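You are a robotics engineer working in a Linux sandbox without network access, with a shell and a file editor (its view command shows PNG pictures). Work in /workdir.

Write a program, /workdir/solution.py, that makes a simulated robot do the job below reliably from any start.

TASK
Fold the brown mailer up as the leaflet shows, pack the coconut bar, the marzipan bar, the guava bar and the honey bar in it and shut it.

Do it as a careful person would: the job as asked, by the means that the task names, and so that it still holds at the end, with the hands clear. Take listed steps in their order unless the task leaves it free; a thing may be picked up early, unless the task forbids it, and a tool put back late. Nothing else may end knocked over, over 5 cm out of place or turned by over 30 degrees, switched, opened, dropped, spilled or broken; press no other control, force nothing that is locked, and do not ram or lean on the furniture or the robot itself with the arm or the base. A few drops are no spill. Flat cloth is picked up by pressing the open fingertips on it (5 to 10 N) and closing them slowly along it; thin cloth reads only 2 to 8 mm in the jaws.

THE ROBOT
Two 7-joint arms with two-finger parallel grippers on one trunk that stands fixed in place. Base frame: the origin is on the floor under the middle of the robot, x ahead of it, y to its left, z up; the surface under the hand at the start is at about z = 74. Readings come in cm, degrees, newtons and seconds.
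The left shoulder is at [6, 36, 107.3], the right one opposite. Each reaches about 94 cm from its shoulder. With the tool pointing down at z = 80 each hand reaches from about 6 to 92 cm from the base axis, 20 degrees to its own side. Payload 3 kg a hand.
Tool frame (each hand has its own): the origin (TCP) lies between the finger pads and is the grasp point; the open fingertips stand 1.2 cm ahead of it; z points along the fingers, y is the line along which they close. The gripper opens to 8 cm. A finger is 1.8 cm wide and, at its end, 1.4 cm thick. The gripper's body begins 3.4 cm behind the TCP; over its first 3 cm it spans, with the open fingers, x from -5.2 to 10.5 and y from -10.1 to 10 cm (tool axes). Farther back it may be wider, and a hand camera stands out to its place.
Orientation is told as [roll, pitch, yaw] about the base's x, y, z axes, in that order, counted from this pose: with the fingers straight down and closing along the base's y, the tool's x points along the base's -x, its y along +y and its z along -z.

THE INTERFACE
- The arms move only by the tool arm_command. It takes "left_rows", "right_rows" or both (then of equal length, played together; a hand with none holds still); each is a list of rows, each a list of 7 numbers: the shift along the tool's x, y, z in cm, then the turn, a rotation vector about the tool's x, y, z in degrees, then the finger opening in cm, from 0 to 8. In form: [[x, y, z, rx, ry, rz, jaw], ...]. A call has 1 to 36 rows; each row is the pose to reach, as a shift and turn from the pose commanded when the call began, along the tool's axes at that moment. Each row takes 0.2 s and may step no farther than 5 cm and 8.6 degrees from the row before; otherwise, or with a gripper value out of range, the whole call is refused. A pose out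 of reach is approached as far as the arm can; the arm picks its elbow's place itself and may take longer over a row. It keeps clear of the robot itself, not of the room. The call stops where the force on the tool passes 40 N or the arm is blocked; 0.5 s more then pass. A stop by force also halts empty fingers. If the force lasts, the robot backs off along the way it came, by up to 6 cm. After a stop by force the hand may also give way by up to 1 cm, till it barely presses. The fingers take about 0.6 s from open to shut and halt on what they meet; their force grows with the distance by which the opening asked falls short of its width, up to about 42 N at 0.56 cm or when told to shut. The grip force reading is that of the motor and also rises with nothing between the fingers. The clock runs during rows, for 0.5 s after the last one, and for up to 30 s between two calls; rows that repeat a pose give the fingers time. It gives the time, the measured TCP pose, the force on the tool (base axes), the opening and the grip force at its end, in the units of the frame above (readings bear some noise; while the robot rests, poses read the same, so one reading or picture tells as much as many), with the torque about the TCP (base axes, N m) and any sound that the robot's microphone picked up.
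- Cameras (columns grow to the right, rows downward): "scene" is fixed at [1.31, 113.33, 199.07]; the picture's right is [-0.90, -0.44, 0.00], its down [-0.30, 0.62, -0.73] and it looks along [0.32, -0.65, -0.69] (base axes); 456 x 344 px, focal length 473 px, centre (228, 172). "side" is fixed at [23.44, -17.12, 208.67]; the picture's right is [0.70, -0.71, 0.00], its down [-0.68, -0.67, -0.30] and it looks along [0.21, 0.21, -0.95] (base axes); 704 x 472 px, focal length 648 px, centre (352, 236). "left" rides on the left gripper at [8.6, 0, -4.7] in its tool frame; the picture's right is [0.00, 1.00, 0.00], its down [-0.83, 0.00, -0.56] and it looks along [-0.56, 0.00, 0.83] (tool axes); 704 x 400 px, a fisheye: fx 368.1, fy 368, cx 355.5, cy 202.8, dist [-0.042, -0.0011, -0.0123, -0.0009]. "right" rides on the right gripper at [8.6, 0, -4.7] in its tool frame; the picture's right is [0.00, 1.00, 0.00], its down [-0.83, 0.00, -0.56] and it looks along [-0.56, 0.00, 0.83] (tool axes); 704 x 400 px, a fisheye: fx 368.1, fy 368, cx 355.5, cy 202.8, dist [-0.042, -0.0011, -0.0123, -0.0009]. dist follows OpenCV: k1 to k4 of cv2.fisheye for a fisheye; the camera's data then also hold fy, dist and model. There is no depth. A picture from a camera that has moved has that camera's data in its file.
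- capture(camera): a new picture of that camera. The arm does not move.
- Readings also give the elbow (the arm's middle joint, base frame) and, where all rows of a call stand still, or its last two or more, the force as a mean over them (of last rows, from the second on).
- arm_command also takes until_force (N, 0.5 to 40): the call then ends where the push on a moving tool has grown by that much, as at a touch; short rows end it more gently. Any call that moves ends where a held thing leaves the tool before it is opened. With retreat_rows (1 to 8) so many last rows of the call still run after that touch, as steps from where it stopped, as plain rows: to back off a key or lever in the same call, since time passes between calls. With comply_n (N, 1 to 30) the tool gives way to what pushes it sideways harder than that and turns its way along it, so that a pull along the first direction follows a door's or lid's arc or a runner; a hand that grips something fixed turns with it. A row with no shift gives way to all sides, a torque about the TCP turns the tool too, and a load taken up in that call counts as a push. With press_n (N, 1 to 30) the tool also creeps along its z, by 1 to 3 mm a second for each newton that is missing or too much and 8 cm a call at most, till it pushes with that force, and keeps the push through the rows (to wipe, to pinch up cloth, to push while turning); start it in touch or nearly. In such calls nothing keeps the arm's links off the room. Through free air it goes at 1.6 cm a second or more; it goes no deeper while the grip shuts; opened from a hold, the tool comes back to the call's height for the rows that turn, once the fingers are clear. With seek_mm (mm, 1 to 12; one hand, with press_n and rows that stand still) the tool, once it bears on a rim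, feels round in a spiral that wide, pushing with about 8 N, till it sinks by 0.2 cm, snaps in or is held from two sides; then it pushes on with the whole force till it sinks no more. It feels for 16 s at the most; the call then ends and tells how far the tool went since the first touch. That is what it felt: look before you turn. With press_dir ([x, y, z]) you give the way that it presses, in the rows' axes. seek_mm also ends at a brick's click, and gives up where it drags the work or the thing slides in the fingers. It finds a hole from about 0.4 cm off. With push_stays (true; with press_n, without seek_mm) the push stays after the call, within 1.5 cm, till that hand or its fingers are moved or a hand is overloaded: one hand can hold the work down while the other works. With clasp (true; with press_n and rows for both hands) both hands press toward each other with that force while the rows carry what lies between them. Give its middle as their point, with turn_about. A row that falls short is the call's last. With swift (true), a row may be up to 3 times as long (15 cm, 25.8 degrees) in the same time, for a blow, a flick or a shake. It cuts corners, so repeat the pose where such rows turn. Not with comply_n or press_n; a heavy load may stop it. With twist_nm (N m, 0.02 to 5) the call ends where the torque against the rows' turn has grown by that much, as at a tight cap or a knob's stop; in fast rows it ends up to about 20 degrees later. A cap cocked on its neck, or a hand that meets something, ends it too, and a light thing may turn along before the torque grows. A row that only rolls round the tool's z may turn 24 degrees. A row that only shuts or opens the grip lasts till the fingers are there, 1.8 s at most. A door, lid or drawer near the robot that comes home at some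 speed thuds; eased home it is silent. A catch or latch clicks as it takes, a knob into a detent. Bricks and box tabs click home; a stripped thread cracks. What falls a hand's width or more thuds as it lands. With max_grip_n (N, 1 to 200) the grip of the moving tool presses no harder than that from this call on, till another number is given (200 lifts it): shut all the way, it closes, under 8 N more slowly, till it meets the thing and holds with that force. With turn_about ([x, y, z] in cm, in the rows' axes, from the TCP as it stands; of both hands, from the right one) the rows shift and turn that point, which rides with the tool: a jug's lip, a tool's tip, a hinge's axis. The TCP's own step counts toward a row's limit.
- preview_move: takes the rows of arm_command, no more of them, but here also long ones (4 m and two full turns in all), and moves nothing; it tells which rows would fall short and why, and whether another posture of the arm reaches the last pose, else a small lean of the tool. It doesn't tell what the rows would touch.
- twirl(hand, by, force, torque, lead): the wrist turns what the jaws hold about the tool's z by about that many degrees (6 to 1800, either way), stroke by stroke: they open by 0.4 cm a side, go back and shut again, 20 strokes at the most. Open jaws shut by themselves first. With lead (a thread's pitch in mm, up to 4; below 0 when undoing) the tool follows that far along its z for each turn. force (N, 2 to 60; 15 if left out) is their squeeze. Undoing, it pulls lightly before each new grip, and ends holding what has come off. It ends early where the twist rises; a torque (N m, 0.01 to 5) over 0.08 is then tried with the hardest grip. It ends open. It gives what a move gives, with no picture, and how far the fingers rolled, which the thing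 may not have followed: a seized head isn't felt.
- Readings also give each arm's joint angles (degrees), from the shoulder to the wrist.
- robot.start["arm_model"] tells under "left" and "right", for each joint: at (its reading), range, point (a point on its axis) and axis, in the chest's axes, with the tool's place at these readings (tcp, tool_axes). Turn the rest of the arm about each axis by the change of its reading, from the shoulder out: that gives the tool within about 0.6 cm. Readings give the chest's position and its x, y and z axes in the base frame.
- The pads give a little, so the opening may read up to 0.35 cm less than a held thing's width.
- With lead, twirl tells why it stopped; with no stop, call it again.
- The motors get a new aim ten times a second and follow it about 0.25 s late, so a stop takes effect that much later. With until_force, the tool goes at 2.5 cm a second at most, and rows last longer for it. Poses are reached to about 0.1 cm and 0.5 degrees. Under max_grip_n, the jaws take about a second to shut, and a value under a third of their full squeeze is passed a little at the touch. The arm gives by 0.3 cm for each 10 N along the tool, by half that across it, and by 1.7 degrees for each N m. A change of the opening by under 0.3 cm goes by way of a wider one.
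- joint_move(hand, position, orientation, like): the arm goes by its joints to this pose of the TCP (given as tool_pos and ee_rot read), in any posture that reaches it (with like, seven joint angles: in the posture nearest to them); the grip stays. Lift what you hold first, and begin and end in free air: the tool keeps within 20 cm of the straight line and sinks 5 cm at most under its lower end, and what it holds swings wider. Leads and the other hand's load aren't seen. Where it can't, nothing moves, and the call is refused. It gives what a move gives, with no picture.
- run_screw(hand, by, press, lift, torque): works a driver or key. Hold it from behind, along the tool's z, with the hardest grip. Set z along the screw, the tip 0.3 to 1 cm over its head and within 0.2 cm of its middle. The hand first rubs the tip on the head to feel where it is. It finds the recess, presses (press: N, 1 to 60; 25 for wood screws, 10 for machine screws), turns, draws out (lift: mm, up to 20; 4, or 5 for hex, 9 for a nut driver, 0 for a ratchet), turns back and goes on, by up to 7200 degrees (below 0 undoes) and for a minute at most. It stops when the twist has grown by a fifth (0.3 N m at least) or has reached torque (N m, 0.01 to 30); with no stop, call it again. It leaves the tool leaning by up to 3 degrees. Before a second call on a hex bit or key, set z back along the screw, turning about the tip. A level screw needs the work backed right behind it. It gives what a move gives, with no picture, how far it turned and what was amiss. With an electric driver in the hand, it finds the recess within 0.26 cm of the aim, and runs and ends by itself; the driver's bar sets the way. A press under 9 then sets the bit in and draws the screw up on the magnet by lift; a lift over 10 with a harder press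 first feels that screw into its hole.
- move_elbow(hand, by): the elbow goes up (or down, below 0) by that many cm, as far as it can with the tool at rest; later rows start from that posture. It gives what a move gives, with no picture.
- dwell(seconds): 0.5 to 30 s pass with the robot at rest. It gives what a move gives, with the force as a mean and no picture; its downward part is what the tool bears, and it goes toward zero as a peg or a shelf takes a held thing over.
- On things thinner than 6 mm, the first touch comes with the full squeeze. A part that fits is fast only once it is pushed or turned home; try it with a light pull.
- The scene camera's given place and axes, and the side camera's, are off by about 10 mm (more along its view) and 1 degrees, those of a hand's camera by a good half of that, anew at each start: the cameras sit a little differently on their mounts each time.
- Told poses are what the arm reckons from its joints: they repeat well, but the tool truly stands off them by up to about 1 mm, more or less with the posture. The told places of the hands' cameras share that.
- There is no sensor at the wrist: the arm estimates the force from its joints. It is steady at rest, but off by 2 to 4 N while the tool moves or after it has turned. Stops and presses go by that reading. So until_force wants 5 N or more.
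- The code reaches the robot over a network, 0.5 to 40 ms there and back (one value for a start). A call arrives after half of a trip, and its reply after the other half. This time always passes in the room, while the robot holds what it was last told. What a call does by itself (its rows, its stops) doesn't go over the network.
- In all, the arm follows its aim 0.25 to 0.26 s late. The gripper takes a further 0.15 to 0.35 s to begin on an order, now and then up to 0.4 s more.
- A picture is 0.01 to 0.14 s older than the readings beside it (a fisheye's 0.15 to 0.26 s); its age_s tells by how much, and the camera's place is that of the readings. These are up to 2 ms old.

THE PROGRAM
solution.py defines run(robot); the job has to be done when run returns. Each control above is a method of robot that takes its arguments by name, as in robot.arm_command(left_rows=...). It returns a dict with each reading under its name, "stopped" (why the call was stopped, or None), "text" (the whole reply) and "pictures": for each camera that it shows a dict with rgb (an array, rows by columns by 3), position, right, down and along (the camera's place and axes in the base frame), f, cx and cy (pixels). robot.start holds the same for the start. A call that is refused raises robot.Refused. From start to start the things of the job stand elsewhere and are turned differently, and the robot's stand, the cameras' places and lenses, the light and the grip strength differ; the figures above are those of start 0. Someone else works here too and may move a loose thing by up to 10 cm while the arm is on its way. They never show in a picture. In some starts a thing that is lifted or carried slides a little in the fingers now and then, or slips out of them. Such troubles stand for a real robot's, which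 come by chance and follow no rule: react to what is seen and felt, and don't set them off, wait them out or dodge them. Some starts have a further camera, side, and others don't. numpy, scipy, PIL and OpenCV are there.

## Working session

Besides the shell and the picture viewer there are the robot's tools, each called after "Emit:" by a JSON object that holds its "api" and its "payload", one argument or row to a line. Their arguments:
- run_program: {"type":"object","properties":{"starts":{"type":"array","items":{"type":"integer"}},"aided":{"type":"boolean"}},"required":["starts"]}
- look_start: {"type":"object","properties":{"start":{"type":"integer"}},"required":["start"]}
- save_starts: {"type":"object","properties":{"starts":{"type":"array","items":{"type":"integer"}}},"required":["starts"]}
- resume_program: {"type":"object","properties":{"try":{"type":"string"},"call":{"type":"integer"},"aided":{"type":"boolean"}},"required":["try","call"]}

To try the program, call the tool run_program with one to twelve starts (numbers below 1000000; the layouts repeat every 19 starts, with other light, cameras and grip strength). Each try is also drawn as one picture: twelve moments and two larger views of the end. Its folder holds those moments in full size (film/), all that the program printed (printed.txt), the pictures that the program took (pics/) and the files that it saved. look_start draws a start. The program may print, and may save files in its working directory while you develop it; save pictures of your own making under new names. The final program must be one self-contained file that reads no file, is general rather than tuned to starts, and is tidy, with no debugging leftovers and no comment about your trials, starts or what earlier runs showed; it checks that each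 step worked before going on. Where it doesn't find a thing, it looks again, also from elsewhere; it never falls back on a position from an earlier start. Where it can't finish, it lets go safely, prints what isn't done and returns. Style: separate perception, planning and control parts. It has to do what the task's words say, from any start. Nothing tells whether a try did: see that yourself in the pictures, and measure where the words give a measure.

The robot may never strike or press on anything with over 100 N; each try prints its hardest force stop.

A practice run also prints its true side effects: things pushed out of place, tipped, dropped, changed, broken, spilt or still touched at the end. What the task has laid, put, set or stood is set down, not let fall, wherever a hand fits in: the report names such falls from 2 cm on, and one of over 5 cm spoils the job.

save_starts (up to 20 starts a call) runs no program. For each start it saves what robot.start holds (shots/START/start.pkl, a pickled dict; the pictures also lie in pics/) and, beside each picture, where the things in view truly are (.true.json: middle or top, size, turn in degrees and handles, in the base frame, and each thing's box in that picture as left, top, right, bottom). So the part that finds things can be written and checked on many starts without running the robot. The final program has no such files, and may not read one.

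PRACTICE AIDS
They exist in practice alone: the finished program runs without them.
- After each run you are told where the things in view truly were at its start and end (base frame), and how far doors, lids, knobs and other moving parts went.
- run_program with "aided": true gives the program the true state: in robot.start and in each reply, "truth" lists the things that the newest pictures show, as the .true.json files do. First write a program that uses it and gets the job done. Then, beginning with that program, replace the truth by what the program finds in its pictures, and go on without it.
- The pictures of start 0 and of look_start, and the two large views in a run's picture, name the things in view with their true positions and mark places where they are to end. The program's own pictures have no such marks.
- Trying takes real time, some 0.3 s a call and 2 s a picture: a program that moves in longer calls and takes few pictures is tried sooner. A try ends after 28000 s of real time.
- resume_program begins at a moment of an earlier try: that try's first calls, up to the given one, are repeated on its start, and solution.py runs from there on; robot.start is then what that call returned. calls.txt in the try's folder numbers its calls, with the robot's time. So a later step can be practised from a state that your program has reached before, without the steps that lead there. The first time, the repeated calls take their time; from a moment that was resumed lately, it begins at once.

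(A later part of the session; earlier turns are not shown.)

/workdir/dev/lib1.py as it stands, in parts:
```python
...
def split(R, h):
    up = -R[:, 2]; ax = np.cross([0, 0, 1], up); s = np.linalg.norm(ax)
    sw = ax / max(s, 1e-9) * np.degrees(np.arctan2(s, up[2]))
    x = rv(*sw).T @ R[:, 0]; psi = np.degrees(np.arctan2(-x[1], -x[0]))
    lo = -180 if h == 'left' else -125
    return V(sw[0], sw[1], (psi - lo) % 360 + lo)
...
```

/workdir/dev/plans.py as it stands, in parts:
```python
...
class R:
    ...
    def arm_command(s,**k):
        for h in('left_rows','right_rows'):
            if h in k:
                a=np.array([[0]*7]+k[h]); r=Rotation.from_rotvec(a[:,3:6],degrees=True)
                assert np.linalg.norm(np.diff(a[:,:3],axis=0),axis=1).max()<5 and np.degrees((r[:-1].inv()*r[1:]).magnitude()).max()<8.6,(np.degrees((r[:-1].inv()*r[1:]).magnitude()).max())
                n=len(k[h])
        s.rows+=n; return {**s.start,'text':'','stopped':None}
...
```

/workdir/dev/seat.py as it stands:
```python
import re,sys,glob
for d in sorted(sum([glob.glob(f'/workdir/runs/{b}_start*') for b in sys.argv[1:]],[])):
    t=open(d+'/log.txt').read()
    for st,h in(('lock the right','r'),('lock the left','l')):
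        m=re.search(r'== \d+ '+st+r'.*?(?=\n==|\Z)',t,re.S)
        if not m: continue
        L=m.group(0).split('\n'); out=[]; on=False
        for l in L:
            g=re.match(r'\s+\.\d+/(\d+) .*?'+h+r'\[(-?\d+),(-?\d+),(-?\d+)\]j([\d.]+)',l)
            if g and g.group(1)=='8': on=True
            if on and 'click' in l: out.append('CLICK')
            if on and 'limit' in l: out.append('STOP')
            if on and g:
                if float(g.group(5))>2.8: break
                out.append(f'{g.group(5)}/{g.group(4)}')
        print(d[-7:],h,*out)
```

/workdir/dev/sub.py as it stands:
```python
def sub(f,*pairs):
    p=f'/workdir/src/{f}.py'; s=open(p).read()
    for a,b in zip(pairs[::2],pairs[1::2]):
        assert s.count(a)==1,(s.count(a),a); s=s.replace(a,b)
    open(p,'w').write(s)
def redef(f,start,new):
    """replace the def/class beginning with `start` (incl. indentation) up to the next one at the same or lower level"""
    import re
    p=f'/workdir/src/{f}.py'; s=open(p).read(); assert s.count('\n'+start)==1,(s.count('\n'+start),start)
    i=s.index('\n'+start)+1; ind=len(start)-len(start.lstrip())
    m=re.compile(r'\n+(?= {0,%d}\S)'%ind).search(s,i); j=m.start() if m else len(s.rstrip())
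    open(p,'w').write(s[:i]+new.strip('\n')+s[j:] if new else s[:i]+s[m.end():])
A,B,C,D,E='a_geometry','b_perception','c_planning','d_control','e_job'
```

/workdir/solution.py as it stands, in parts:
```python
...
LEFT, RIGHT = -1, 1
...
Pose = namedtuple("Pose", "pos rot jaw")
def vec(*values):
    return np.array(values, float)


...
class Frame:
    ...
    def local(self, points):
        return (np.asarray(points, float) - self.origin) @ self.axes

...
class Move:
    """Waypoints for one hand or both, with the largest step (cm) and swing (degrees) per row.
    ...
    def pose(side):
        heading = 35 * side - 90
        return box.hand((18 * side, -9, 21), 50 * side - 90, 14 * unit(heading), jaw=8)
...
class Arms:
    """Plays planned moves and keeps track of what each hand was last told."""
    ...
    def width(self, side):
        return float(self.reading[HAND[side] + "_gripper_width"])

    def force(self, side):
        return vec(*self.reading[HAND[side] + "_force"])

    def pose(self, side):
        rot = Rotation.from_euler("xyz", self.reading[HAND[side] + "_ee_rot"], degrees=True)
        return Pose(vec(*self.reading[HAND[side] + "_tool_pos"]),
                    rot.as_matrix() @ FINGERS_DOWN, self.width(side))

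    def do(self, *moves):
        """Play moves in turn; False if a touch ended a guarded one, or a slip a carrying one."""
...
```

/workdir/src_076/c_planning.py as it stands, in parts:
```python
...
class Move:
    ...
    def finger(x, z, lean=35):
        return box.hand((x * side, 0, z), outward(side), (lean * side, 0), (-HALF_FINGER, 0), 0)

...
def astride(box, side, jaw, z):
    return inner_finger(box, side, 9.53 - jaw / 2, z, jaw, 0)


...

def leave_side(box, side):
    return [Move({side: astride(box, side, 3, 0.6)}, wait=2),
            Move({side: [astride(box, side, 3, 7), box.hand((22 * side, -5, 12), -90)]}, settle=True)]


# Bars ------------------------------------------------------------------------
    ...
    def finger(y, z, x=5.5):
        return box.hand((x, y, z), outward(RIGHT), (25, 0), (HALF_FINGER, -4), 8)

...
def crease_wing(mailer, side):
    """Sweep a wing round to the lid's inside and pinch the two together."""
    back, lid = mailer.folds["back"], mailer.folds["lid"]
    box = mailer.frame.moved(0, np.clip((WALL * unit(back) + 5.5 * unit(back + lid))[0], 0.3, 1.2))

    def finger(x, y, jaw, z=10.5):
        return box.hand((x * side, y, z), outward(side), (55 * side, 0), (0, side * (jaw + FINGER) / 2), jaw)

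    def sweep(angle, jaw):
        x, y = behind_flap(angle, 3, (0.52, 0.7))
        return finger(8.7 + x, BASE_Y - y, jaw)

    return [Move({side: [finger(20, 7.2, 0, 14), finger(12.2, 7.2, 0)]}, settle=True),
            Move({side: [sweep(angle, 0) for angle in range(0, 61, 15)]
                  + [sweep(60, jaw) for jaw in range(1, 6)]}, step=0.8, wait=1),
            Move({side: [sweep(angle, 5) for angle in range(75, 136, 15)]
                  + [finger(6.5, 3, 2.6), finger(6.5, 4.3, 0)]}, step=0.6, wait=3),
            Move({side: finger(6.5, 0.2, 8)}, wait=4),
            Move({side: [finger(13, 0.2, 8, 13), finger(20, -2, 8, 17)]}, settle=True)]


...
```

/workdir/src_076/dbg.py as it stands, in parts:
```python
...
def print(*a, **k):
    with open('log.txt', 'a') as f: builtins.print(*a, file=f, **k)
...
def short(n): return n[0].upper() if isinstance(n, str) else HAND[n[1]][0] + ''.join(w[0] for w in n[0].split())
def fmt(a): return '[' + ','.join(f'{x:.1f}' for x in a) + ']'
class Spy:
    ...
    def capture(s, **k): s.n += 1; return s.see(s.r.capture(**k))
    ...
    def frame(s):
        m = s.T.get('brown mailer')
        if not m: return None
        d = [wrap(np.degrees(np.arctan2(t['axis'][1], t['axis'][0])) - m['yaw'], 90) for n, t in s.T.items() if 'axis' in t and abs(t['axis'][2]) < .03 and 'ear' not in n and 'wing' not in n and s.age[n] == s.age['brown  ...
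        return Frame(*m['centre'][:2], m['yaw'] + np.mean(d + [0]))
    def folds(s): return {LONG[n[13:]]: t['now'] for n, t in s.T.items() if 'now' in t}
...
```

```bash
cd /workdir && cat > dev/rl.py <<'E'
import sys,glob,itertools
for d in sorted(sum([glob.glob(f'/workdir/runs/{b}*') for b in sys.argv[1:]],[])):
    L=[l.split() for l in open(d+'/calls.txt')]
    out=[]
    for k,g in itertools.groupby(L,key=lambda l:l[3]=='arm_command'):
        g=list(g)
        if k and len(g)>=15: out.append(f'{g[0][0]}-{g[-1][0]}({len(g)})@{g[0][1]}')
    print(d[-4:],*out)
E
python3 dev/rl.py 076 077; awk '/^def astride/,/^def roll_side/' src/c_planning.py; cat src/dbg.py
```

```text
1026 172-206(35)@338.8 214-245(32)@415.9
1027 80-94(15)@137.4 170-204(35)@332.6 212-241(30)@408.7
1028 233-251(19)@397.8 259-281(23)@449.1
1029 83-97(15)@145.7 172-191(20)@333.2 199-222(24)@383.7
1030 147-161(15)@219.8 244-263(20)@420.8 271-295(25)@473.6
1031 85-99(15)@142.8 173-192(20)@332.3 200-240(41)@381.9
1032 66-80(15)@116.8 158-176(19)@308.6 184-207(24)@360.6
1033 196-216(21)@376.3 224-246(23)@428.3
1034 175-194(20)@334.4 202-224(23)@385.0
1035 201-220(20)@374.9 228-249(22)@426.0
1036 271-292(22)@455.5 300-323(24)@509.5
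1037 181-216(36)@352.4 224-253(30)@430.1
1038 172-191(20)@329.6 199-223(25)@380.9
1039 217-236(20)@370.2 244-273(30)@422.0
1040 163-177(15)@251.7 255-274(20)@452.3 282-305(24)@505.2
1041 213-259(47)@392.9 267-295(29)@493.9
1042 199-217(19)@392.7 225-246(22)@446.2
1043 262-280(19)@469.8 288-309(22)@520.5
1044 255-273(19)@443.9 281-303(23)@496.7
def astride(box, side, jaw, z):
    return inner_finger(box, side, 9.53 - jaw / 2, z, jaw, 0)


def squeeze(box, side, *stages):
    """Close in on the inner wall by stages of (jaw, height), with the outer pad staying at the outer wall."""
    return [Move({side: inner_finger(box, side, 10.1 - jaw, z, jaw, 0)}, step=0.3, wait=2) for jaw, z in stages]


def roll_side(box, side, curled):


# ---- development only ----
import builtins, pickle, os, sys, traceback, time
def print(*a, **k):
    with open('log.txt', 'a') as f: builtins.print(*a, file=f, **k)
np.set_printoptions(precision=1, suppress=True, linewidth=200)
LONG = {'front wall': 'front', 'back wall': 'back', 'lid': 'lid', 'tuck flap': 'tuck'}
for s_ in SIDES:
    for a_, b_ in (('front ear', 'front ear'), ('back ear', 'back ear'), ('outer wall', 'outer'), ('wall top', 'top'), ('inner wall', 'inner'), ('lid wing', 'wing')):
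        LONG[HAND[s_] + ' ' + a_] = (b_, s_)
def short(n): return n[0].upper() if isinstance(n, str) else HAND[n[1]][0] + ''.join(w[0] for w in n[0].split())
def fmt(a): return '[' + ','.join(f'{x:.1f}' for x in a) + ']'
class Spy:
    def __init__(s, robot):
        s.r = robot; s.start = robot.start; s.Refused = robot.Refused; s.n = 0; s.T = {}; s.age = {}; s.see(robot.start)
    def see(s, r):
        for t in r.get('truth') or []: s.T[t['name']] = t; s.age[t['name']] = s.n
        return r
    def capture(s, **k): s.n += 1; return s.see(s.r.capture(**k))
    def __getattr__(s, name):
        def call(**k):
            s.n += 1; r = s.see(getattr(s.r, name)(**k))
            odd = [l.split(' (the readings')[0].split('; the commanded')[0][:130] for l in r['text'].split('\n') if not l.startswith(('clock', 'left_', 'right_', 'chest', 'left joints', 'right joints')) and 'stops so far' not in l and 'mean' not in l]
            if odd: print('  !!', s.n, odd)
            with open('joints.txt', 'a') as f: builtins.print(s.n, name, *[h + fmt(r[h + '_tool_pos']) + fmt(r[h + '_ee_rot']) + fmt(r[h + '_joint angles']) for h in ('left', 'right')], [l for l in r['text'].split('\n') if 'short' in l], file=f)
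            return r
        return call
    def frame(s):
        m = s.T.get('brown mailer')
        if not m: return None
        d = [wrap(np.degrees(np.arctan2(t['axis'][1], t['axis'][0])) - m['yaw'], 90) for n, t in s.T.items() if 'axis' in t and abs(t['axis'][2]) < .03 and 'ear' not in n and 'wing' not in n and s.age[n] == s.age['brown mailer']]
        return Frame(*m['centre'][:2], m['yaw'] + np.mean(d + [0]))
    def folds(s): return {LONG[n[13:]]: t['now'] for n, t in s.T.items() if 'now' in t}
def rel(a, b): return fmt([*a.local(b.origin)[:2], wrap(b.yaw - a.yaw)])
class Stop(Exception): pass
def run(robot):
    global require, track_mailer
    spy = Spy(robot); job = Job(spy); arms = job.arms; first = 0
    if STATE:
        first, spy.n, d, aim = pickle.loads(STATE); arms.aim.update({s: Pose(*p) for s, p in aim.items()})
        job.table = Frame(*d['table']); job.mailer = Mailer(Frame(*d['box']), d['folds'])
        job.bars = {n: Bar(Frame(*f), z, 0) for n, (f, z) in d['bars'].items()}
        for s, (m, g) in d['cams'].items(): job.cameras[s].mount, job.cameras[s].grey = m, g
        job.releases = {s: [Move({h: [Pose(*p) for p in ps] for h, ps in m['paths'].items()}, m['step'], m['swing'], m['wait'], m['settle'], **m['options']) for m in ms] for s, ms in d['rel'].items()}
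    f3 = lambda f: (*f.xy, f.yaw)
    def save(i):
        if job.table: pickle.dump((i, spy.n, dict(table=f3(job.table), box=f3(job.box), folds=job.mailer.folds, bars={n: (f3(b.frame), b.size) for n, b in job.bars.items()}, cams={s: (c.mount, c.grey) for s, c in job.cameras.items()},
            rel={s: [{**vars(m), 'paths': {h: list(map(tuple, ps)) for h, ps in m.paths.items()}} for m in ms] for s, ms in job.releases.items()}), {s: tuple(p) for s, p in arms.aim.items()}), open(f'state{i}.pkl', 'wb'))
    do0 = arms.do; last = {}
    def do(*moves):
        for i, m in enumerate(moves):
            try: ok = do0(m)
            finally:
                if job.mailer:
                    F = spy.frame(); fo = spy.folds(); ch = ' '.join(f'{short(k)}={v:.0f}' for k, v in fo.items() if abs(v - last.get(k, 0)) > 1.5); last.update({k: v for k, v in fo.items() if abs(v - last.get(k, 0)) > 1.5})
                    print(f'    .{spy.n}/{i}', *[f"{HAND[s][0]}{np.round(arms.force(s) @ job.box.axes).astype(int).tolist()}j{arms.width(s):.2f}".replace(' ', '') for s in SIDES], rel(job.box, F) if F else '', f"z{spy.T['brown mailer']['centre'][2] - 74.1:.1f}".replace('z0.0', '').replace('z-0.0', '') if F else '', ch)
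            if not ok: return False
        return True
    arms.do = do
    tm0 = track_mailer
    def track_mailer(views, mailer, changed):
        t = time.process_time(); M, q = tm0(views, mailer, changed); F = spy.frame(); fo = spy.folds()
        pickle.dump(([({**v.picture, 'rgb': cv2.imencode('.png', v.picture['rgb'])[1]}, v.camera.mount, v.camera.grey, np.packbits(v.usable)) for v in views], f3(mailer.frame), mailer.folds, changed, F and f3(F), fo), open(f'look{spy.n:03d}.pkl', 'wb'))
        print(f'  look {spy.n} q={q:.2f} {time.process_time()-t:.0f}s moved', rel(mailer.frame, M.frame), 'err ' + rel(F, M.frame) if F else '', *[f'{short(k)}={v:.0f}' + (f'({fo[k]:.0f})' if k in fo else '') for k, v in M.folds.items() if k in changed or abs(v - fo.get(k, mailer.folds[k])) > 5])
        return M, q
    if LENIENT:
        def require(c, o):
            if not c: print('  FAILED CHECK', o)
    try:
        for i, (title, step) in list(enumerate(job.steps()))[first:LAST + 1]:
            save(i); print(f'== {i} {title} call {spy.n} t={arms.reading["clock"]:.0f}')
            if STRICT and 'room' not in title and 'pack' not in title: step()
            elif not job.attempt(title, step): print('GAVE UP'); break
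            if i == 0: print('  table', fmt(f3(job.table)), 'box', fmt(f3(job.box)))
            if 'pack' in title and spy.frame(): print('  bars', *[n[0] + fmt([*spy.frame().local(t['centre']), wrap(t['yaw'] - spy.frame().yaw - 90, 180)]) for n, t in spy.T.items() if n[:-4] in job.bars and is_inside(job.bars[n[:-4]], job.box)], 'seen', fmt([*job.box.local(job.bars[title.split()[2]].frame.origin)[:2], 10 * job.bars[title.split()[2]].misfit]))
        else: save(i + 1); print('== end call', spy.n, 't', arms.reading['clock'])
    except Exception as e:
        print('TROUBLE ' + str(e)[:90] if isinstance(e, Trouble) else ''.join(l for l in traceback.format_exc().splitlines(1) if '^^' not in l)[-600:]); spy.capture(camera='left'); spy.capture(camera='right')
    print('  folds', *[f'{short(k)}={v:.0f}' for k, v in spy.folds().items() if abs(v) > 1.5])
```

```bash
cd /workdir && cat dev/build.py; sed -n 245,262p runs/077_start1041/calls.txt | tr '\n' ';'; awk '/^def inner_finger/,/^def astride/' src/c_planning.py; awk '/^def ear_hold/,/^def [a-z_]*\(/ {print; n++; if(n>25) exit}' src/c_planning.py; grep -n -A22 "^def ear_hold" src/c_planning.py
```

```text
# usage: build.py [final] [last=N] [strict=1] [lenient=1] [state=path]
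import sys,pickle
o=dict(a.split('=') for a in sys.argv[1:] if '=' in a)
s=''.join(open(f'/workdir/src/{f}.py').read() for f in('a_geometry','b_perception','c_planning','d_control','e_job'))
if 'final' not in sys.argv:
    st=open(o['state'],'rb').read() if 'state' in o else None
    if st: print('resume at step, call',pickle.loads(st)[:2])
    s+=open('/workdir/src/dbg.py').read()+f"\nLAST={o.get('last',99)}\nSTRICT={o.get('strict',0)}\nLENIENT={o.get('lenient',0)}\nSTATE={st!r}\n"
open('/workdir/solution.py','w').write(s); compile(s,'s','exec')
245 454.8 s arm_command;246 455.9 s arm_command;247 457.4 s arm_command;248 458.8 s arm_command;249 460.5 s arm_command;250 463.6 s arm_command;251 465.3 s arm_command;252 466.9 s arm_command;253 468.1 s arm_command;254 469.6 s arm_command;255 471.4 s arm_command;256 473.2 s arm_command;257 474.3 s arm_command;258 476.4 s arm_command;259 479.0 s arm_command;260 479.0 s capture;261 482.4 s arm_command;262 484.1 s arm_command;def inner_finger(box, side, x, z, jaw, face=FINGER):
    """The hand over a side wall, placed by the inner finger's back, or with `face` 0 by its pad."""
    return box.hand((x * side, -1, z), -90, (0, -5), (0, side * (jaw / 2 + face)), jaw)


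def astride(box, side, jaw, z):
def ear_hold(mailer, side):
343:def ear_hold(mailer, side):
344-    """Hold the front and back wall upright by pressing on both ear tips of one side.
345-
346-    The fingers take the back ear down till they meet the front one, and draw both over the base.
347-    """
348-    box, start = mailer.frame, min(mailer.folds["back"], 86)
349-
350-    def press(y, z, x=10.15):
351-        return box.hand((x * side, y, z), 45 * side - 90, (12 * side, 0), jaw=0)
352-
353-    def on_back_ear(wall_angle, above=0):
354-        y, z = on_panel((BASE_Y, HALF_CARD), wall_angle, 3.28, -3.85)
355-        return press(y - 1.53, z + above)
356-
357-    beside = box.hand((16 * side, -2, 11), 45 * side - 90, jaw=0)
358-    return Hold([Move({side: [beside, on_back_ear(start, 1.5)]}, settle=True),
359-                 Move({side: map(on_back_ear, np.linspace(start, 86, 4))}, step=0.4, wait=1),
360-                 Move({side: [press(0, 3.4), press(0, 3.35, 9.6)]}, step=0.2, wait=1)],
361-                [Move({side: [press(0, 7), beside]}, step=2, settle=True)])
362-
363-
364-def inner_finger(box, side, x, z, jaw, face=FINGER):
365-    """The hand over a side wall, placed by the inner finger's back, or with `face` 0 by its pad."""
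```

```bash
cd /workdir && python3 dev/build.py last=0 && cat >> solution.py <<'E'

def run(robot):
    spy = Spy(robot); arms = Arms(spy)
    spy.capture(camera='right'); spy.capture(camera='left')
    def rep(t):
        spy.capture(camera='right'); spy.capture(camera='left')
        fo = spy.folds(); F = spy.frame()
        print(t, fmt(F.local(arms.pose(RIGHT).pos)), fmt(arms.force(RIGHT)), f'j{arms.width(RIGHT):.2f}', *[f"{short(k)}={fo.get(k,0):.1f}" for k in [('outer',RIGHT),('top',RIGHT),('inner',RIGHT),('front ear',RIGHT),('back ear',RIGHT),'front','back']])
    rep('start')
    p0 = arms.pose(RIGHT)
    def go(dz, jaw, dy=0, **k):
        arms.do(Move({RIGHT: Pose(p0.pos + vec(0, dy, dz), p0.rot, jaw)}, **k)); rep(f'{dz} {jaw}')
    go(0.5, 1, wait=2)
    go(0.5, 1.6, wait=3)
    go(-0.5, 1.6, step=0.2, wait=1)
    go(0.5, 1.6, wait=1)
    go(0.5, 0.9, wait=3)
    go(-0.5, 0.9, step=0.2, wait=1)
    go(0.5, 3, wait=3)
E
```

```text
(no output)
```

Emit:
{"api": "resume_program", "payload": {
  "try": "077_start1041",
  "call": 257,
  "aided": true
}}

```text
start 1041: the program ran to its end; ended at 485 s after 25 calls; force stops 0; side effects: parcel left front ear is still touched; parcel left back ear is still touched; picture: runs/078_start1041/film.png
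truly, at the start (base frame, cm): brown mailer middle [49.3, -9.1, 74.1], turned 163.0 degrees; coconut bar middle [34.8, 14.3, 74.8], turned 128.0 degrees; brown mailer inside top [49.2, -9.5, 74.3], turned 163.0 degrees; marzipan bar middle [50.1, 32.2, 74.8], turned 33.0 degrees; guava bar middle [65.2, -25.5, 74.8], turned 35.0 degrees; honey bar middle [37.0, -39.2, 74.8], turned -133.0 degrees; brown mailer left front ear middle [62.7, -5.3, 74.1], turned to -0.0 degrees (shut 90.0, open 0.0); brown mailer front wall middle [51.5, -1.9, 74.1], turned to 0.0 degrees (shut 90.0, open 0.0); brown mailer left lid wing middle [55.0, -26.6, 74.1], turned to 0.0 degrees (shut 90.0, open 0.0); brown mailer tuck flap middle [42.9, -30.3, 74.1], turned to -0.0 degrees (shut 90.0, open 0.0); brown mailer lid middle [45.0, -23.5, 74.1], turned to -0.0 degrees (shut 90.0, open 0.0); brown mailer left back ear middle [58.4, -19.6, 74.1], turned to 0.0 degrees (shut 90.0, open 0.0); brown mailer left outer wall middle [61.1, -12.7, 74.1], turned to -0.0 degrees (shut 90.0, open 0.0); brown mailer left wall top middle [63.8, -13.5, 74.1], turned to 0.0 degrees (shut 90.0, open 0.0); brown mailer back wall middle [47.1, -16.4, 74.1], turned to -0.0 degrees (shut 90.0, open 0.0); brown mailer left inner wall middle [66.4, -14.2, 74.1], turned to 0.0 degrees (shut 90.0, open 0.0)
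truly, at the end (base frame, cm): brown mailer middle [46.3, -0.1, 74.1], turned -89.0 degrees; coconut bar middle [39.7, 33.3, 74.8], turned -179.0 degrees; brown mailer inside top [46.7, -0.1, 74.3], turned -89.0 degrees; marzipan bar middle [50.1, 32.2, 74.8], turned 33.0 degrees; guava bar middle [60.2, -32.5, 74.8], turned 1.0 degrees; honey bar middle [37.0, -39.2, 74.8], turned -133.0 degrees; brown mailer right outer wall middle [46.4, -9.9, 76.6], turned to 89.4 degrees (shut 90.0, open 0.0); brown mailer right inner wall middle [46.4, -9.2, 76.7], turned to 93.2 degrees (shut 90.0, open 0.0); brown mailer right front ear middle [43.2, -9.6, 76.7], turned to 89.7 degrees (shut 90.0, open 0.0); brown mailer right wall top middle [46.4, -9.6, 79.1], turned to 86.0 degrees (shut 90.0, open 0.0); brown mailer left back ear middle [49.1, 9.3, 76.4], turned to 92.8 degrees (shut 90.0, open 0.0); brown mailer left front ear middle [43.0, 8.9, 76.7], turned to 101.5 degrees (shut 90.0, open 0.0); brown mailer left outer wall middle [46.2, 11.9, 75.3], turned to 27.8 degrees (shut 90.0, open 0.0); brown mailer right back ear middle [49.3, -9.6, 76.4], turned to 89.4 degrees (shut 90.0, open 0.0); brown mailer left wall top middle [46.2, 14.4, 76.6], turned to 1.1 degrees (shut 90.0, open 0.0); brown mailer left inner wall middle [46.2, 16.7, 78.0], turned to 1.2 degrees (shut 90.0, open 0.0)
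truly, parts that move: brown mailer left front ear turns from 90 (shut) to 0 (open) degrees: -0 at the start, -0 to 163.4 on the way, 101.5 at the end; brown mailer front wall turns from 90 (shut) to 0 (open) degrees: 0 at the start, 0 to 101.4 on the way, 89.1 at the end; brown mailer left lid wing turns from 90 (shut) to 0 (open) degrees: 0 at the start, 0 to 0.4 on the way, 0.3 at the end; brown mailer tuck flap turns from 90 (shut) to 0 (open) degrees: -0 at the start, -0 to 1 on the way, 0.9 at the end; brown mailer lid turns from 90 (shut) to 0 (open) degrees: -0 at the start, -0.2 to 9.8 on the way, -0.2 at the end; brown mailer left back ear turns from 90 (shut) to 0 (open) degrees: 0 at the start, -3 to 156.6 on the way, 92.8 at the end; brown mailer left outer wall turns from 90 (shut) to 0 (open) degrees: -0 at the start, -0.1 to 64.8 on the way, 27.8 at the end; brown mailer left wall top turns from 90 (shut) to 0 (open) degrees: 0 at the start, -0.6 to 12.9 on the way, 1.1 at the end
```

```bash
cd /workdir && cat $(ls -d runs/078*)/log.txt
```

```text
start [9.5,-1.3,2.0] [-2.5,1.0,7.1] j3.01 ro=89.7 rt=82.1 ri=97.0 rfe=90.5 rbe=89.5 F=0.0 B=0.0
0.5 1 [9.5,-1.3,2.3] [-1.8,3.2,2.0] j1.02 ro=89.5 rt=82.1 ri=97.2 rfe=89.8 rbe=89.4 F=0.0 B=0.0
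0.5 1.6 [9.5,-1.3,2.3] [-1.6,3.3,1.8] j1.63 ro=89.5 rt=81.9 ri=97.1 rfe=89.7 rbe=89.4 F=0.0 B=0.0
-0.5 1.6 [9.4,-1.3,1.9] [-4.1,-0.4,18.4] j1.63 ro=89.9 rt=85.6 ri=93.6 rfe=90.6 rbe=89.5 F=0.0 B=0.0
0.5 1.6 [9.4,-1.4,2.2] [-0.5,1.2,-0.5] j1.63 ro=89.4 rt=86.2 ri=92.9 rfe=89.6 rbe=89.4 F=0.0 B=0.0
0.5 0.9 [9.4,-1.3,2.3] [-0.8,1.4,-0.3] j0.94 ro=89.5 rt=86.3 ri=94.2 rfe=89.8 rbe=89.4 F=0.0 B=0.0
-0.5 0.9 [9.4,-1.4,1.9] [-5.2,-0.4,17.6] j0.94 ro=89.5 rt=86.7 ri=93.8 rfe=89.8 rbe=89.5 F=0.0 B=0.0
0.5 3 [9.5,-1.4,2.2] [-2.2,1.9,-1.0] j2.94 ro=89.4 rt=86.0 ri=93.2 rfe=89.7 rbe=89.4 F=0.0 B=0.0
```

```bash
cd /workdir && python3 dev/build.py last=0 && cat >> solution.py <<'E'

def run(robot):
    spy = Spy(robot); arms = Arms(spy)
    def rep(t):
        spy.capture(camera='right')
        fo = spy.folds(); F = spy.frame()
        print(t, fmt(F.local(arms.pose(RIGHT).pos)), fmt(arms.force(RIGHT)), f'j{arms.width(RIGHT):.2f}', *[f"{short(k)}={fo.get(k,0):.1f}" for k in [('outer',RIGHT),('top',RIGHT),('inner',RIGHT),('front ear',RIGHT),('back ear',RIGHT)]])
    rep('start')
    def go(dz, jaw, n=4):
        arms.reading = spy.arm_command(right_rows=[[0,0,dz,0,0,0,jaw]]*n); rep(f'{dz} {jaw}')
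    go(0, 1.6)
    go(0.15, 1.6)
    go(0.15, 1.6)
    go(-0.75, 3)
E
```

```text
(no output)
```

Emit:
{"api": "resume_program", "payload": {
  "try": "077_start1041",
  "call": 256,
  "aided": true
}}

```text
start 1041: the program ran to its end; ended at 480 s after 9 calls; force stops 0; side effects: parcel left front ear is still touched; parcel left back ear is still touched; parcel right roll is still touched; picture: runs/079_start1041/film.png
truly, at the start (base frame, cm): brown mailer middle [49.3, -9.1, 74.1], turned 163.0 degrees; coconut bar middle [34.8, 14.3, 74.8], turned 128.0 degrees; brown mailer inside top [49.2, -9.5, 74.3], turned 163.0 degrees; marzipan bar middle [50.1, 32.2, 74.8], turned 33.0 degrees; guava bar middle [65.2, -25.5, 74.8], turned 35.0 degrees; honey bar middle [37.0, -39.2, 74.8], turned -133.0 degrees; brown mailer left front ear middle [62.7, -5.3, 74.1], turned to -0.0 degrees (shut 90.0, open 0.0); brown mailer front wall middle [51.5, -1.9, 74.1], turned to 0.0 degrees (shut 90.0, open 0.0); brown mailer left lid wing middle [55.0, -26.6, 74.1], turned to 0.0 degrees (shut 90.0, open 0.0); brown mailer tuck flap middle [42.9, -30.3, 74.1], turned to -0.0 degrees (shut 90.0, open 0.0); brown mailer lid middle [45.0, -23.5, 74.1], turned to -0.0 degrees (shut 90.0, open 0.0); brown mailer left back ear middle [58.4, -19.6, 74.1], turned to 0.0 degrees (shut 90.0, open 0.0); brown mailer left outer wall middle [61.1, -12.7, 74.1], turned to -0.0 degrees (shut 90.0, open 0.0); brown mailer left wall top middle [63.8, -13.5, 74.1], turned to 0.0 degrees (shut 90.0, open 0.0); brown mailer back wall middle [47.1, -16.4, 74.1], turned to -0.0 degrees (shut 90.0, open 0.0); brown mailer left inner wall middle [66.4,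 -14.2, 74.1], turned to 0.0 degrees (shut 90.0, open 0.0)
truly, at the end (base frame, cm): brown mailer middle [46.3, -0.1, 74.1], turned -89.0 degrees; coconut bar middle [39.7, 33.3, 74.8], turned -179.0 degrees; brown mailer inside top [46.7, -0.1, 74.3], turned -89.0 degrees; marzipan bar middle [50.1, 32.2, 74.8], turned 33.0 degrees; guava bar middle [60.2, -32.5, 74.8], turned 1.0 degrees; honey bar middle [37.0, -39.2, 74.8], turned -133.0 degrees; brown mailer right outer wall middle [46.4, -10.0, 76.6], turned to 89.4 degrees (shut 90.0, open 0.0); brown mailer right inner wall middle [46.4, -9.2, 76.7], turned to 90.7 degrees (shut 90.0, open 0.0); brown mailer right front ear middle [43.2, -9.6, 76.7], turned to 89.3 degrees (shut 90.0, open 0.0); brown mailer right wall top middle [46.4, -9.6, 79.1], turned to 88.5 degrees (shut 90.0, open 0.0); brown mailer left back ear middle [49.2, 9.3, 76.4], turned to 93.1 degrees (shut 90.0, open 0.0); brown mailer left outer wall middle [46.2, 11.9, 75.3], turned to 27.8 degrees (shut 90.0, open 0.0); brown mailer left front ear middle [43.0, 8.9, 76.7], turned to 101.4 degrees (shut 90.0, open 0.0); brown mailer right back ear middle [49.3, -9.6, 76.4], turned to 89.4 degrees (shut 90.0, open 0.0); brown mailer left wall top middle [46.2, 14.4, 76.6], turned to 1.1 degrees (shut 90.0, open 0.0); brown mailer left inner wall middle [46.2, 16.7, 78.0], turned to 1.2 degrees (shut 90.0, open 0.0)
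truly, parts that move: brown mailer left front ear turns from 90 (shut) to 0 (open) degrees: -0 at the start, -0 to 163.4 on the way, 101.4 at the end; brown mailer front wall turns from 90 (shut) to 0 (open) degrees: 0 at the start, 0 to 101.4 on the way, 89.1 at the end; brown mailer left lid wing turns from 90 (shut) to 0 (open) degrees: 0 at the start, 0 to 0.4 on the way, 0.3 at the end; brown mailer tuck flap turns from 90 (shut) to 0 (open) degrees: -0 at the start, -0 to 1 on the way, 0.9 at the end; brown mailer lid turns from 90 (shut) to 0 (open) degrees: -0 at the start, -0.2 to 9.8 on the way, -0.2 at the end; brown mailer left back ear turns from 90 (shut) to 0 (open) degrees: 0 at the start, -3 to 156.6 on the way, 93.1 at the end; brown mailer left outer wall turns from 90 (shut) to 0 (open) degrees: -0 at the start, -0.1 to 64.8 on the way, 27.8 at the end; brown mailer left wall top turns from 90 (shut) to 0 (open) degrees: 0 at the start, -0.6 to 12.9 on the way, 1.1 at the end
```

```bash
cd /workdir && cat $(ls -d runs/079*)/log.txt
```

```text
start [9.5,-1.3,2.0] [-4.5,-0.5,16.8] j0.99 ro=89.7 rt=81.6 ri=98.1 rfe=90.3 rbe=89.5
0 1.6 [9.5,-1.4,2.0] [-1.1,2.8,1.2] j1.57 ro=89.5 rt=81.6 ri=97.4 rfe=89.8 rbe=89.4
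0.15 1.6 [9.4,-1.4,1.9] [-6.6,0.7,19.6] j1.57 ro=90.0 rt=86.9 ri=92.3 rfe=90.7 rbe=89.5
0.15 1.6 [9.3,-1.3,1.9] [-6.4,1.0,21.9] j1.57 ro=90.1 rt=88.4 ri=90.8 rfe=90.8 rbe=89.6
-0.75 3 [9.5,-1.3,1.9] [-2.2,2.9,3.1] j2.98 ro=89.4 rt=88.5 ri=90.7 rfe=89.3 rbe=89.4
```

```bash
cd /workdir && python3 dev/seat.py 074 | sed -E 's/^([a-z0-9]+ [rl]) /\1 /' | cut -c1-260
```

```text
tart211 r 1.84/2 2.20/2 2.32/3 1.92/3 1.48/4 0.92/1 1.12/4 1.12/23 2.32/1 2.32/3 1.80/2 1.40/2 0.92/2 1.08/1 1.12/23 2.28/-1 2.24/3 1.80/2 1.36/2 1.00/1 1.00/1 CLICK 1.04/19
tart211 l 1.80/-2 2.12/-1 2.40/6 2.00/7 1.44/8 0.92/7 1.04/1 CLICK 1.00/14
tart213 r 1.73/-1 2.35/-2 2.38/0 1.77/-1 1.33/0 0.92/-1 0.99/-1 CLICK 0.99/16
tart213 l 1.87/-1 2.35/2 2.45/9 2.18/8 1.67/8 0.92/8 CLICK 1.05/-1 1.16/17
tart215 r 1.50/-2 2.34/0 2.31/1 1.82/-1 1.36/-3 0.91/-2 0.94/-3 0.98/19 2.31/-3 2.31/-2 1.78/-3 1.40/-2 0.91/-2 1.05/-2 1.08/16 2.27/-2 2.27/-1 1.78/-4 1.40/-2 0.94/-2 0.98/-2 CLICK 1.01/17
tart215 l 1.50/-2 2.31/-1 2.31/0 1.85/-1 1.36/-1 0.91/-1 1.05/-1 CLICK 1.01/12
tart218 r 1.73/3 2.30/4 2.36/9 1.84/10 1.31/2 CLICK 0.93/2 1.03/2 1.03/15
tart218 l 1.73/0 2.34/0 2.30/0 1.84/-1 1.31/-2 0.91/-1 0.89/-2 1.22/19 2.11/-1 2.34/0 1.79/-1 1.39/-1 0.91/-1 0.93/-2 1.08/20 2.30/-3 2.28/0 1.79/-1 1.63/-1 0.95/0 0.95/-1 CLICK 0.99/15
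tart219 r 1.85/0 2.34/1 2.44/12 2.16/11 1.69/11 0.91/9 1.04/-2 STOP CLICK 1.07/15
tart219 l 1.77/-3 2.31/-3 2.31/-1 1.77/-5 1.38/-4 CLICK 0.94/-4 1.07/-5 1.04/10
tart223 r 1.84/2 2.32/-1 2.40/9 2.11/8 1.59/11 0.92/10 1.05/0 CLICK 1.05/16
tart223 l 1.81/-1 2.19/-2 2.40/4 2.00/3 1.65/6 0.92/6 1.05/0 1.05/19 2.27/-2 2.27/0 1.76/-2 1.35/-2 0.92/-2 1.05/-1 CLICK 1.00/13
tart225 r 1.73/1 2.30/1 2.34/7 0.90/0 1.37/-1 0.90/2 1.04/1 CLICK 1.08/18
tart225 l 1.73/0 2.30/1 2.38/8 1.94/7 1.40/0 0.94/-1 0.94/-2 CLICK 1.08/14
tart227 r 1.75/0 2.34/0 2.38/8 1.93/8 1.33/0 CLICK 0.94/-2 1.01/-1 1.01/14
tart227 l 1.61/0 2.34/0 2.34/2 1.89/3 1.33/-1 CLICK 0.94/-1 1.05/0 1.01/14
```

```bash
cd /workdir && for d in runs/074_* runs/06[4-7]_*; do [ -f $d/log.txt ] || continue; echo -n "${d: -3} "; for h in r l; do echo -n "| "; sed -n '/== 16/,$p' $d/log.txt | grep -v "look" | grep -o "${h}w=[0-9]*" | sed 's/.w=//' | tr '\n' ' '; done; echo; done | grep '[0-9] | [0-9]'; sed -n '/== 16/,/== 18/p' runs/074_start213/log.txt | cut -c1-150
```

```text
211 | 50 172 93 93 | 46 172 93 93 
213 | 43 172 92 92 | 49 172 93 93 
215 | 44 172 94 93 | 33 172 94 94 
218 | 49 172 94 94 | 43 172 93 93 
223 | 42 172 93 93 | 38 172 93 93 
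225 | 41 172 93 93 | 41 172 94 93 
227 | 44 172 101 101 | 43 172 94 93 
t58 | 59 172 94 93 | 54 172 101 100 
t59 | 58 172 94 94 | 57 172 94 94 
t60 | 55 172 92 92 | 57 172 93 93 
t80 | 55 172 92 92 | 56 172 93 93 
t81 | 56 172 101 101 | 49 172 92 92 
t82 | 56 172 93 93 | 58 172 94 94 
t83 | 56 172 94 93 | 56 100 67 61 93 69 61 65 172 101 101 
t84 | 57 172 92 92 | 55 172 93 93 
t86 | 57 172 94 93 | 59 172 93 93 
t87 | 58 172 93 93 | 58 172 94 94 
t85 | 38 172 94 94 | 
t87 | 46 172 93 93 | 
t88 | 44 172 95 95 | 
t89 | 46 172 94 93 | 
t90 | 37 172 93 92 | 41 172 93 93 
t91 | 44 172 93 93 | 
t92 | 42 172 94 93 | 44 172 93 93 
t94 | 42 172 94 94 | 44 172 93 93 
t95 | 41 172 92 92 | 
104 | 50 172 94 94 | 39 172 93 93 
106 | 43 172 94 93 | 40 172 93 92 
107 | 37 172 93 93 | 33 172 94 94 
108 | 46 172 93 93 | 40 172 93 93 
110 | 48 172 94 94 | 42 172 94 93 
111 | 41 172 101 101 | 42 172 96 96 
112 | 45 172 92 92 | 37 172 93 93 
113 | 42 172 94 94 | 31 172 94 94 
114 | 47 172 95 94 | 38 172 94 93 
116 | 49 172 94 94 | 34 172 94 94 
== 16 fold the right wing call 365 t=645
    .366/0 l[0,-1,4]j0.31 r[4,-3,-1]j0.00 [-0.2,0.0,0.2]  
    .367/1 l[-2,-1,3]j0.31 r[5,-4,0]j5.03 [-0.3,0.0,0.2] z0.1 rw=43
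    .368/2 l[-4,-3,6]j0.27 r[4,-1,3]j0.54 [-0.4,0.1,0.8]  rw=172 L=5
    .369/0 l[-1,-3,4]j0.27 r[4,-2,1]j7.99 [-0.3,0.0,0.7]  rw=92 L=1
    .370/1 l[-2,-4,4]j0.27 r[3,-3,0]j7.99 [-0.3,0.0,0.7]  B=85
    .371/0 l[-2,-2,3]j0.27 r[3,1,1]j7.99 [-0.3,0.0,0.7]  
  look 372 q=0.95 0s moved [0.0,0.1,0.4] err [0.3,0.0,-0.3] T=45(97) rw=96(92)
== 17 fold the left wing call 372 t=662
    .373/0 l[0,-1,0]j2.99 r[3,1,0]j7.99 [-0.3,-0.0,0.3]  
    .374/1 l[-2,-1,-1]j2.99 r[4,0,1]j7.99 [-0.3,-0.0,0.3]  
    .375/0 l[-3,0,1]j2.99 r[6,-2,1]j3.54 [-0.3,-0.0,0.3]  T=44
    .378/0 l[-3,0,1]j2.99 r[6,-1,1]j3.54 [-0.3,-0.0,0.3]  
    .379/0 l[-3,0,0]j2.99 r[6,-1,2]j0.27 [-0.3,0.2,-0.2] z0.1 F=84
    .380/0 l[-2,0,0]j2.99 r[10,-4,11]j0.27 [-0.2,0.2,-0.2]  
    .381/0 l[-4,-3,0]j0.00 r[9,-2,9]j0.27 [-0.2,0.3,-0.2]  
    .382/1 l[-6,-5,1]j5.03 r[7,-4,9]j0.27 [-0.2,0.3,-0.2] z0.1 lw=49
    .383/2 l[-6,-1,3]j0.58 r[9,-4,11]j0.27 [-0.1,0.4,-0.8]  lw=172 L=6 T=37
    .384/0 l[-5,-3,1]j7.99 r[7,-3,6]j0.27 [-0.1,0.4,-0.8]  lw=93 L=-1
    .385/1 l[-4,-2,1]j7.99 r[8,-4,12]j0.27 [-0.1,0.4,-0.7]  
    .386/0 l[0,-1,0]j7.99 r[6,-4,9]j0.27 [-0.2,0.4,-0.7]  
  look 387 q=0.87 0s moved [-0.1,0.3,0.2] err [0.1,-0.0,0.8] T=42(37) lw=96(93)
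== 18 shut the lid call 387 t=692
```

```bash
cd /workdir && for d in runs/074_* runs/06[4-7]_*; do [ -f $d/log.txt ] || continue; sed -n '/== 16/,/== 18/p' $d/log.txt | grep -v look | grep -B2 -E "w=(101|96)" | cut -c1-130 | sed "s/^/${d: -3}/"; done; echo; for d in runs/074_*; do sed -n '/== 16/,/== 18/p' $d/log.txt | grep -v look | grep -A1 -E "w=172" | cut -c1-130 | sed "s/^/${d: -3}/"; done | grep -v -e "--" | head -16
```

```text
227    .381/1 l[1,3,7]j0.28 r[2,-1,-2]j5.04 [-0.2,0.1,0.7] z0.1 rw=44
227    .382/2 l[0,3,8]j0.28 r[3,0,-1]j0.59 [-0.3,0.2,1.2]  L=5 rw=172
227    .383/0 l[2,4,6]j0.28 r[0,-1,-1]j7.94 [-0.3,0.1,0.7]  L=0 rw=101
t58    .335/1 l[2,-2,1]j5.03 r[2,0,10]j0.27 [-0.0,0.0,0.3]  lw=54
t58    .336/2 l[1,2,0]j0.65 r[2,1,9]j0.27 [0.1,0.0,0.2] z0.1 lw=172 L=5 T=34
t58    .337/0 l[5,-1,0]j7.99 r[2,1,9]j0.27 [0.1,0.0,0.3]  lw=101 L=0
t81    .336/1 l[-3,-1,2]j0.29 r[4,0,4]j5.02 [0.1,0.1,0.5] z0.1 rw=56
t81    .337/2 l[-4,-1,2]j0.29 r[3,3,4]j0.65 [-0.0,0.1,0.5] z0.1 rw=172 L=4
t81    .338/0 l[-5,-2,3]j0.29 r[1,1,3]j7.94 [-0.0,0.1,0.5]  rw=101 L=-1
t83    .381/1 l[3,0,-3]j5.03 r[1,0,5]j0.28 [0.0,0.2,0.3]  lw=65
t83    .382/2 l[1,5,0]j0.67 r[3,0,9]j0.28 [0.0,0.2,-0.4]  lw=172 L=4
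t83    .383/0 l[2,2,-2]j7.98 r[3,0,8]j0.28 [0.0,0.2,-0.4]  lw=101 L=0
111    .358/1 l[-2,3,5]j0.28 r[3,0,-2]j5.02 [-0.1,0.0,-0.3] z0.1 rw=41
111    .359/2 l[-4,4,5]j0.28 r[4,0,-3]j0.62 [-0.2,0.1,0.7]  rw=172 L=5
111    .360/0 l[-4,3,6]j0.28 r[1,-1,-2]j8.00 [-0.1,0.1,0.7]  rw=101 L=0
111--
111    .373/1 l[-4,3,2]j4.93 r[0,-1,6]j0.28 [0.1,0.3,0.1] z0.1 lw=42
111    .374/2 l[-1,3,1]j0.59 r[2,-3,10]j0.28 [0.2,0.4,-0.5]  T=36 L=4 lw=172
111    .375/0 l[-1,4,1]j7.97 r[1,-1,6]j0.28 [0.1,0.4,-0.5]  L=-0 lw=96

211    .372/2 l[-3,0,4]j0.28 r[7,4,-2]j0.52 [-0.2,0.1,0.4] z0.1 rw=172 L=4
211    .373/0 l[-2,1,2]j0.28 r[4,4,-2]j8.00 [-0.2,0.1,0.9] z0.1 rw=93 L=-0
211    .387/2 l[-2,-2,-1]j0.56 r[2,3,3]j0.28 [0.0,0.2,-0.8] z0.1 L=6 T=37 lw=172
211    .388/0 l[1,0,-1]j7.96 r[3,2,7]j0.28 [0.0,0.2,-0.8]  L=-1 lw=93
213    .368/2 l[-4,-3,6]j0.27 r[4,-1,3]j0.54 [-0.4,0.1,0.8]  rw=172 L=5
213    .369/0 l[-1,-3,4]j0.27 r[4,-2,1]j7.99 [-0.3,0.0,0.7]  rw=92 L=1
213    .383/2 l[-6,-1,3]j0.58 r[9,-4,11]j0.27 [-0.1,0.4,-0.8]  lw=172 L=6 T=37
213    .384/0 l[-5,-3,1]j7.99 r[7,-3,6]j0.27 [-0.1,0.4,-0.8]  lw=93 L=-1
215    .369/2 l[-3,0,6]j0.28 r[5,-3,1]j0.53 [-0.1,0.2,0.5] z0.1 L=5 rw=172
215    .370/0 l[-1,1,5]j0.28 r[2,-2,0]j8.01 [0.0,0.1,-0.0] z0.1 L=0 rw=94
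215    .384/2 l[-2,-1,4]j0.53 r[5,-2,9]j0.28 [0.3,0.3,-0.8]  lw=172 L=4 T=35
215    .385/0 l[0,2,2]j8.01 r[4,-3,10]j0.28 [0.2,0.2,-0.3]  lw=94 L=-0
218    .361/2 l[-5,-4,6]j0.29 r[3,1,-4]j0.53 [-0.2,0.2,0.6] z0.1 rw=172 L=5
218    .362/0 l[-6,-5,7]j0.29 r[-2,1,-4]j7.94 [-0.2,0.2,0.6]  rw=94 L=0
218    .376/2 l[-5,-5,1]j0.53 r[3,-1,7]j0.27 [0.2,0.2,-0.3]  lw=172 L=5 T=35
218    .377/0 l[-3,-4,1]j8.00 r[2,-1,5]j0.27 [0.1,0.2,-0.3]  lw=93 L=-1
```

```bash
cd /workdir && python3 - <<'E'
exec(open('dev/sub.py').read())
sub(C,"Move({side: finger(6.5, 0.2, 8)}, wait=4),","Move({side: finger(6.9, 0.2, 8)}, wait=4),")
sub(C,'''def leave_side(box, side):
    return [Move({side: astride(box, side, 3, 0.6)}, wait=2),''','''def leave_side(box, side):
    """Free the wall's foot, press the tab to its full depth with the palm, and rise."""
    return [Move({side: astride(box, side, 1.6, 0.5)}, wait=3),
            Move({side: astride(box, side, 1.6, 0)}, step=0.2, wait=1),
            Move({side: astride(box, side, 3, 0.6)}, wait=2),''')
E
python3 dev/build.py last=18 state=runs/074_start227/state16.pkl
```

```text
resume at step, call (16, 379)
```

Emit:
{"api": "resume_program", "payload": {
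  "try": "074_start227",
  "call": 379,
  "aided": true
}}

```text
start 227: the program ran to its end; ended at 785 s after 50 calls; force stops 2, the hardest at 40 N; side effects: none; picture: runs/080_start227/film.png
truly, at the start (base frame, cm): brown mailer middle [41.2, -14.3, 74.1], turned 128.0 degrees; coconut bar middle [45.3, 6.7, 74.8], turned -75.0 degrees; brown mailer inside top [40.9, -14.6, 74.3], turned 128.0 degrees; marzipan bar middle [50.2, 18.3, 74.8], turned -11.0 degrees; guava bar middle [34.7, -42.3, 74.8], turned 129.0 degrees; honey bar middle [65.1, -30.1, 74.8], turned -137.0 degrees; leaflet middle [80.1, -2.3, 87.3], turned -88.0 degrees; brown mailer left back ear middle [42.5, -28.2, 74.1], turned to 0.0 degrees (shut 90.0, open 0.0); brown mailer left lid wing middle [35.6, -31.9, 74.1], turned to 0.0 degrees (shut 90.0, open 0.0); brown mailer left inner wall middle [52.1, -28.4, 74.1], turned to 0.0 degrees (shut 90.0, open 0.0); brown mailer left wall top middle [50.4, -26.3, 74.1], turned to -0.0 degrees (shut 90.0, open 0.0); brown mailer left outer wall middle [48.7, -24.1, 74.1], turned to -0.0 degrees (shut 90.0, open 0.0); brown mailer front wall middle [47.2, -9.7, 74.1], turned to 0.0 degrees (shut 90.0, open 0.0); brown mailer right front ear middle [39.9, -0.5, 74.1], turned to -0.0 degrees (shut 90.0, open 0.0); brown mailer left front ear middle [54.2, -19.0, 74.1], turned to -0.0 degrees (shut 90.0, open 0.0); brown mailer lid middle [29.3, -23.6, 74.1], turned to -0.0 degrees (shut 90.0, open 0.0)
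truly, at the end (base frame, cm): brown mailer middle [46.9, -0.1, 74.1], turned -91.0 degrees; coconut bar middle [45.9, 5.4, 75.1], turned -1.0 degrees; brown mailer inside top [47.3, -0.1, 74.3], turned -91.0 degrees; marzipan bar middle [45.9, 1.6, 75.1], turned -1.0 degrees; guava bar middle [46.2, -6.0, 75.1], turned -1.0 degrees; honey bar middle [45.9, -2.2, 75.1], turned 179.0 degrees; brown mailer left wall top middle [47.1, 9.4, 79.1], turned to 90.1 degrees (shut 90.0, open 0.0); brown mailer right wall top middle [46.7, -9.6, 79.1], turned to 90.2 degrees (shut 90.0, open 0.0); brown mailer left front ear middle [43.9, 9.5, 76.7], turned to 89.4 degrees (shut 90.0, open 0.0); brown mailer right front ear middle [43.5, -9.6, 76.7], turned to 89.4 degrees (shut 90.0, open 0.0); brown mailer left outer wall middle [47.1, 9.7, 76.6], turned to 89.4 degrees (shut 90.0, open 0.0); brown mailer right outer wall middle [46.7, -10.0, 76.6], turned to 89.4 degrees (shut 90.0, open 0.0); brown mailer left inner wall middle [47.1, 9.0, 76.7], turned to 89.1 degrees (shut 90.0, open 0.0); brown mailer left lid wing middle [47.3, 8.3, 77.1], turned to 100.4 degrees (shut 90.0, open 0.0); brown mailer right lid wing middle [46.9, -8.7, 77.1], turned to 92.8 degrees (shut 90.0, open 0.0); brown mailer right inner wall middle [46.7, -9.3, 76.7], turned to 89.0 degrees (shut 90.0, open 0.0)
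truly, parts that move: brown mailer left back ear turns from 90 (shut) to 0 (open) degrees: 0 at the start, -3.5 to 155.9 on the way, 89.4 at the end; brown mailer left lid wing turns from 90 (shut) to 0 (open) degrees: 0 at the start, 0 to 172 on the way, 100.4 at the end; brown mailer left inner wall turns from 90 (shut) to 0 (open) degrees: 0 at the start, 0 to 105.9 on the way, 89.1 at the end; brown mailer left wall top turns from 90 (shut) to 0 (open) degrees: -0 at the start, -0.5 to 97.8 on the way, 90.1 at the end; brown mailer left outer wall turns from 90 (shut) to 0 (open) degrees: -0 at the start, -0 to 90.4 on the way, 89.4 at the end; brown mailer front wall turns from 90 (shut) to 0 (open) degrees: 0 at the start, 0 to 96 on the way, 83.7 at the end; brown mailer right front ear turns from 90 (shut) to 0 (open) degrees: -0 at the start, -0 to 165.7 on the way, 89.4 at the end; brown mailer left front ear turns from 90 (shut) to 0 (open) degrees: -0 at the start, -0 to 165.5 on the way, 89.4 at the end
```

```bash
cd /workdir && grep -v look $(ls -d runs/080*)/log.txt | grep "w=" | cut -c1-200
```

```text
    .381/1 l[2,2,6]j0.28 r[1,-2,-2]j5.04 [-0.2,0.1,0.7] z0.1 rw=45
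    .382/2 l[-1,2,8]j0.28 r[4,-1,-1]j0.45 [-0.3,0.1,0.7] z0.1 L=4 rw=172
    .383/0 l[1,1,8]j0.28 r[0,0,-2]j7.98 [-0.3,0.2,1.2] z0.1 L=-0 rw=93
    .396/1 l[0,3,2]j5.04 r[2,-1,7]j0.24 [0.0,0.2,-0.0]  lw=44
    .397/2 l[0,3,2]j0.59 r[1,0,2]j0.24 [0.1,0.2,-0.6]  lw=172 L=4 T=39
    .398/0 l[2,2,1]j7.98 r[1,-1,6]j0.24 [0.0,0.2,-0.0]  lw=100 L=1
  folds lfe=89 li=89 lt=90 lo=89 F=84 lbe=89 B=89 lw=100 L=93 rfe=89 rw=93 rbe=89 rt=90 ro=89 ri=89 T=86
```

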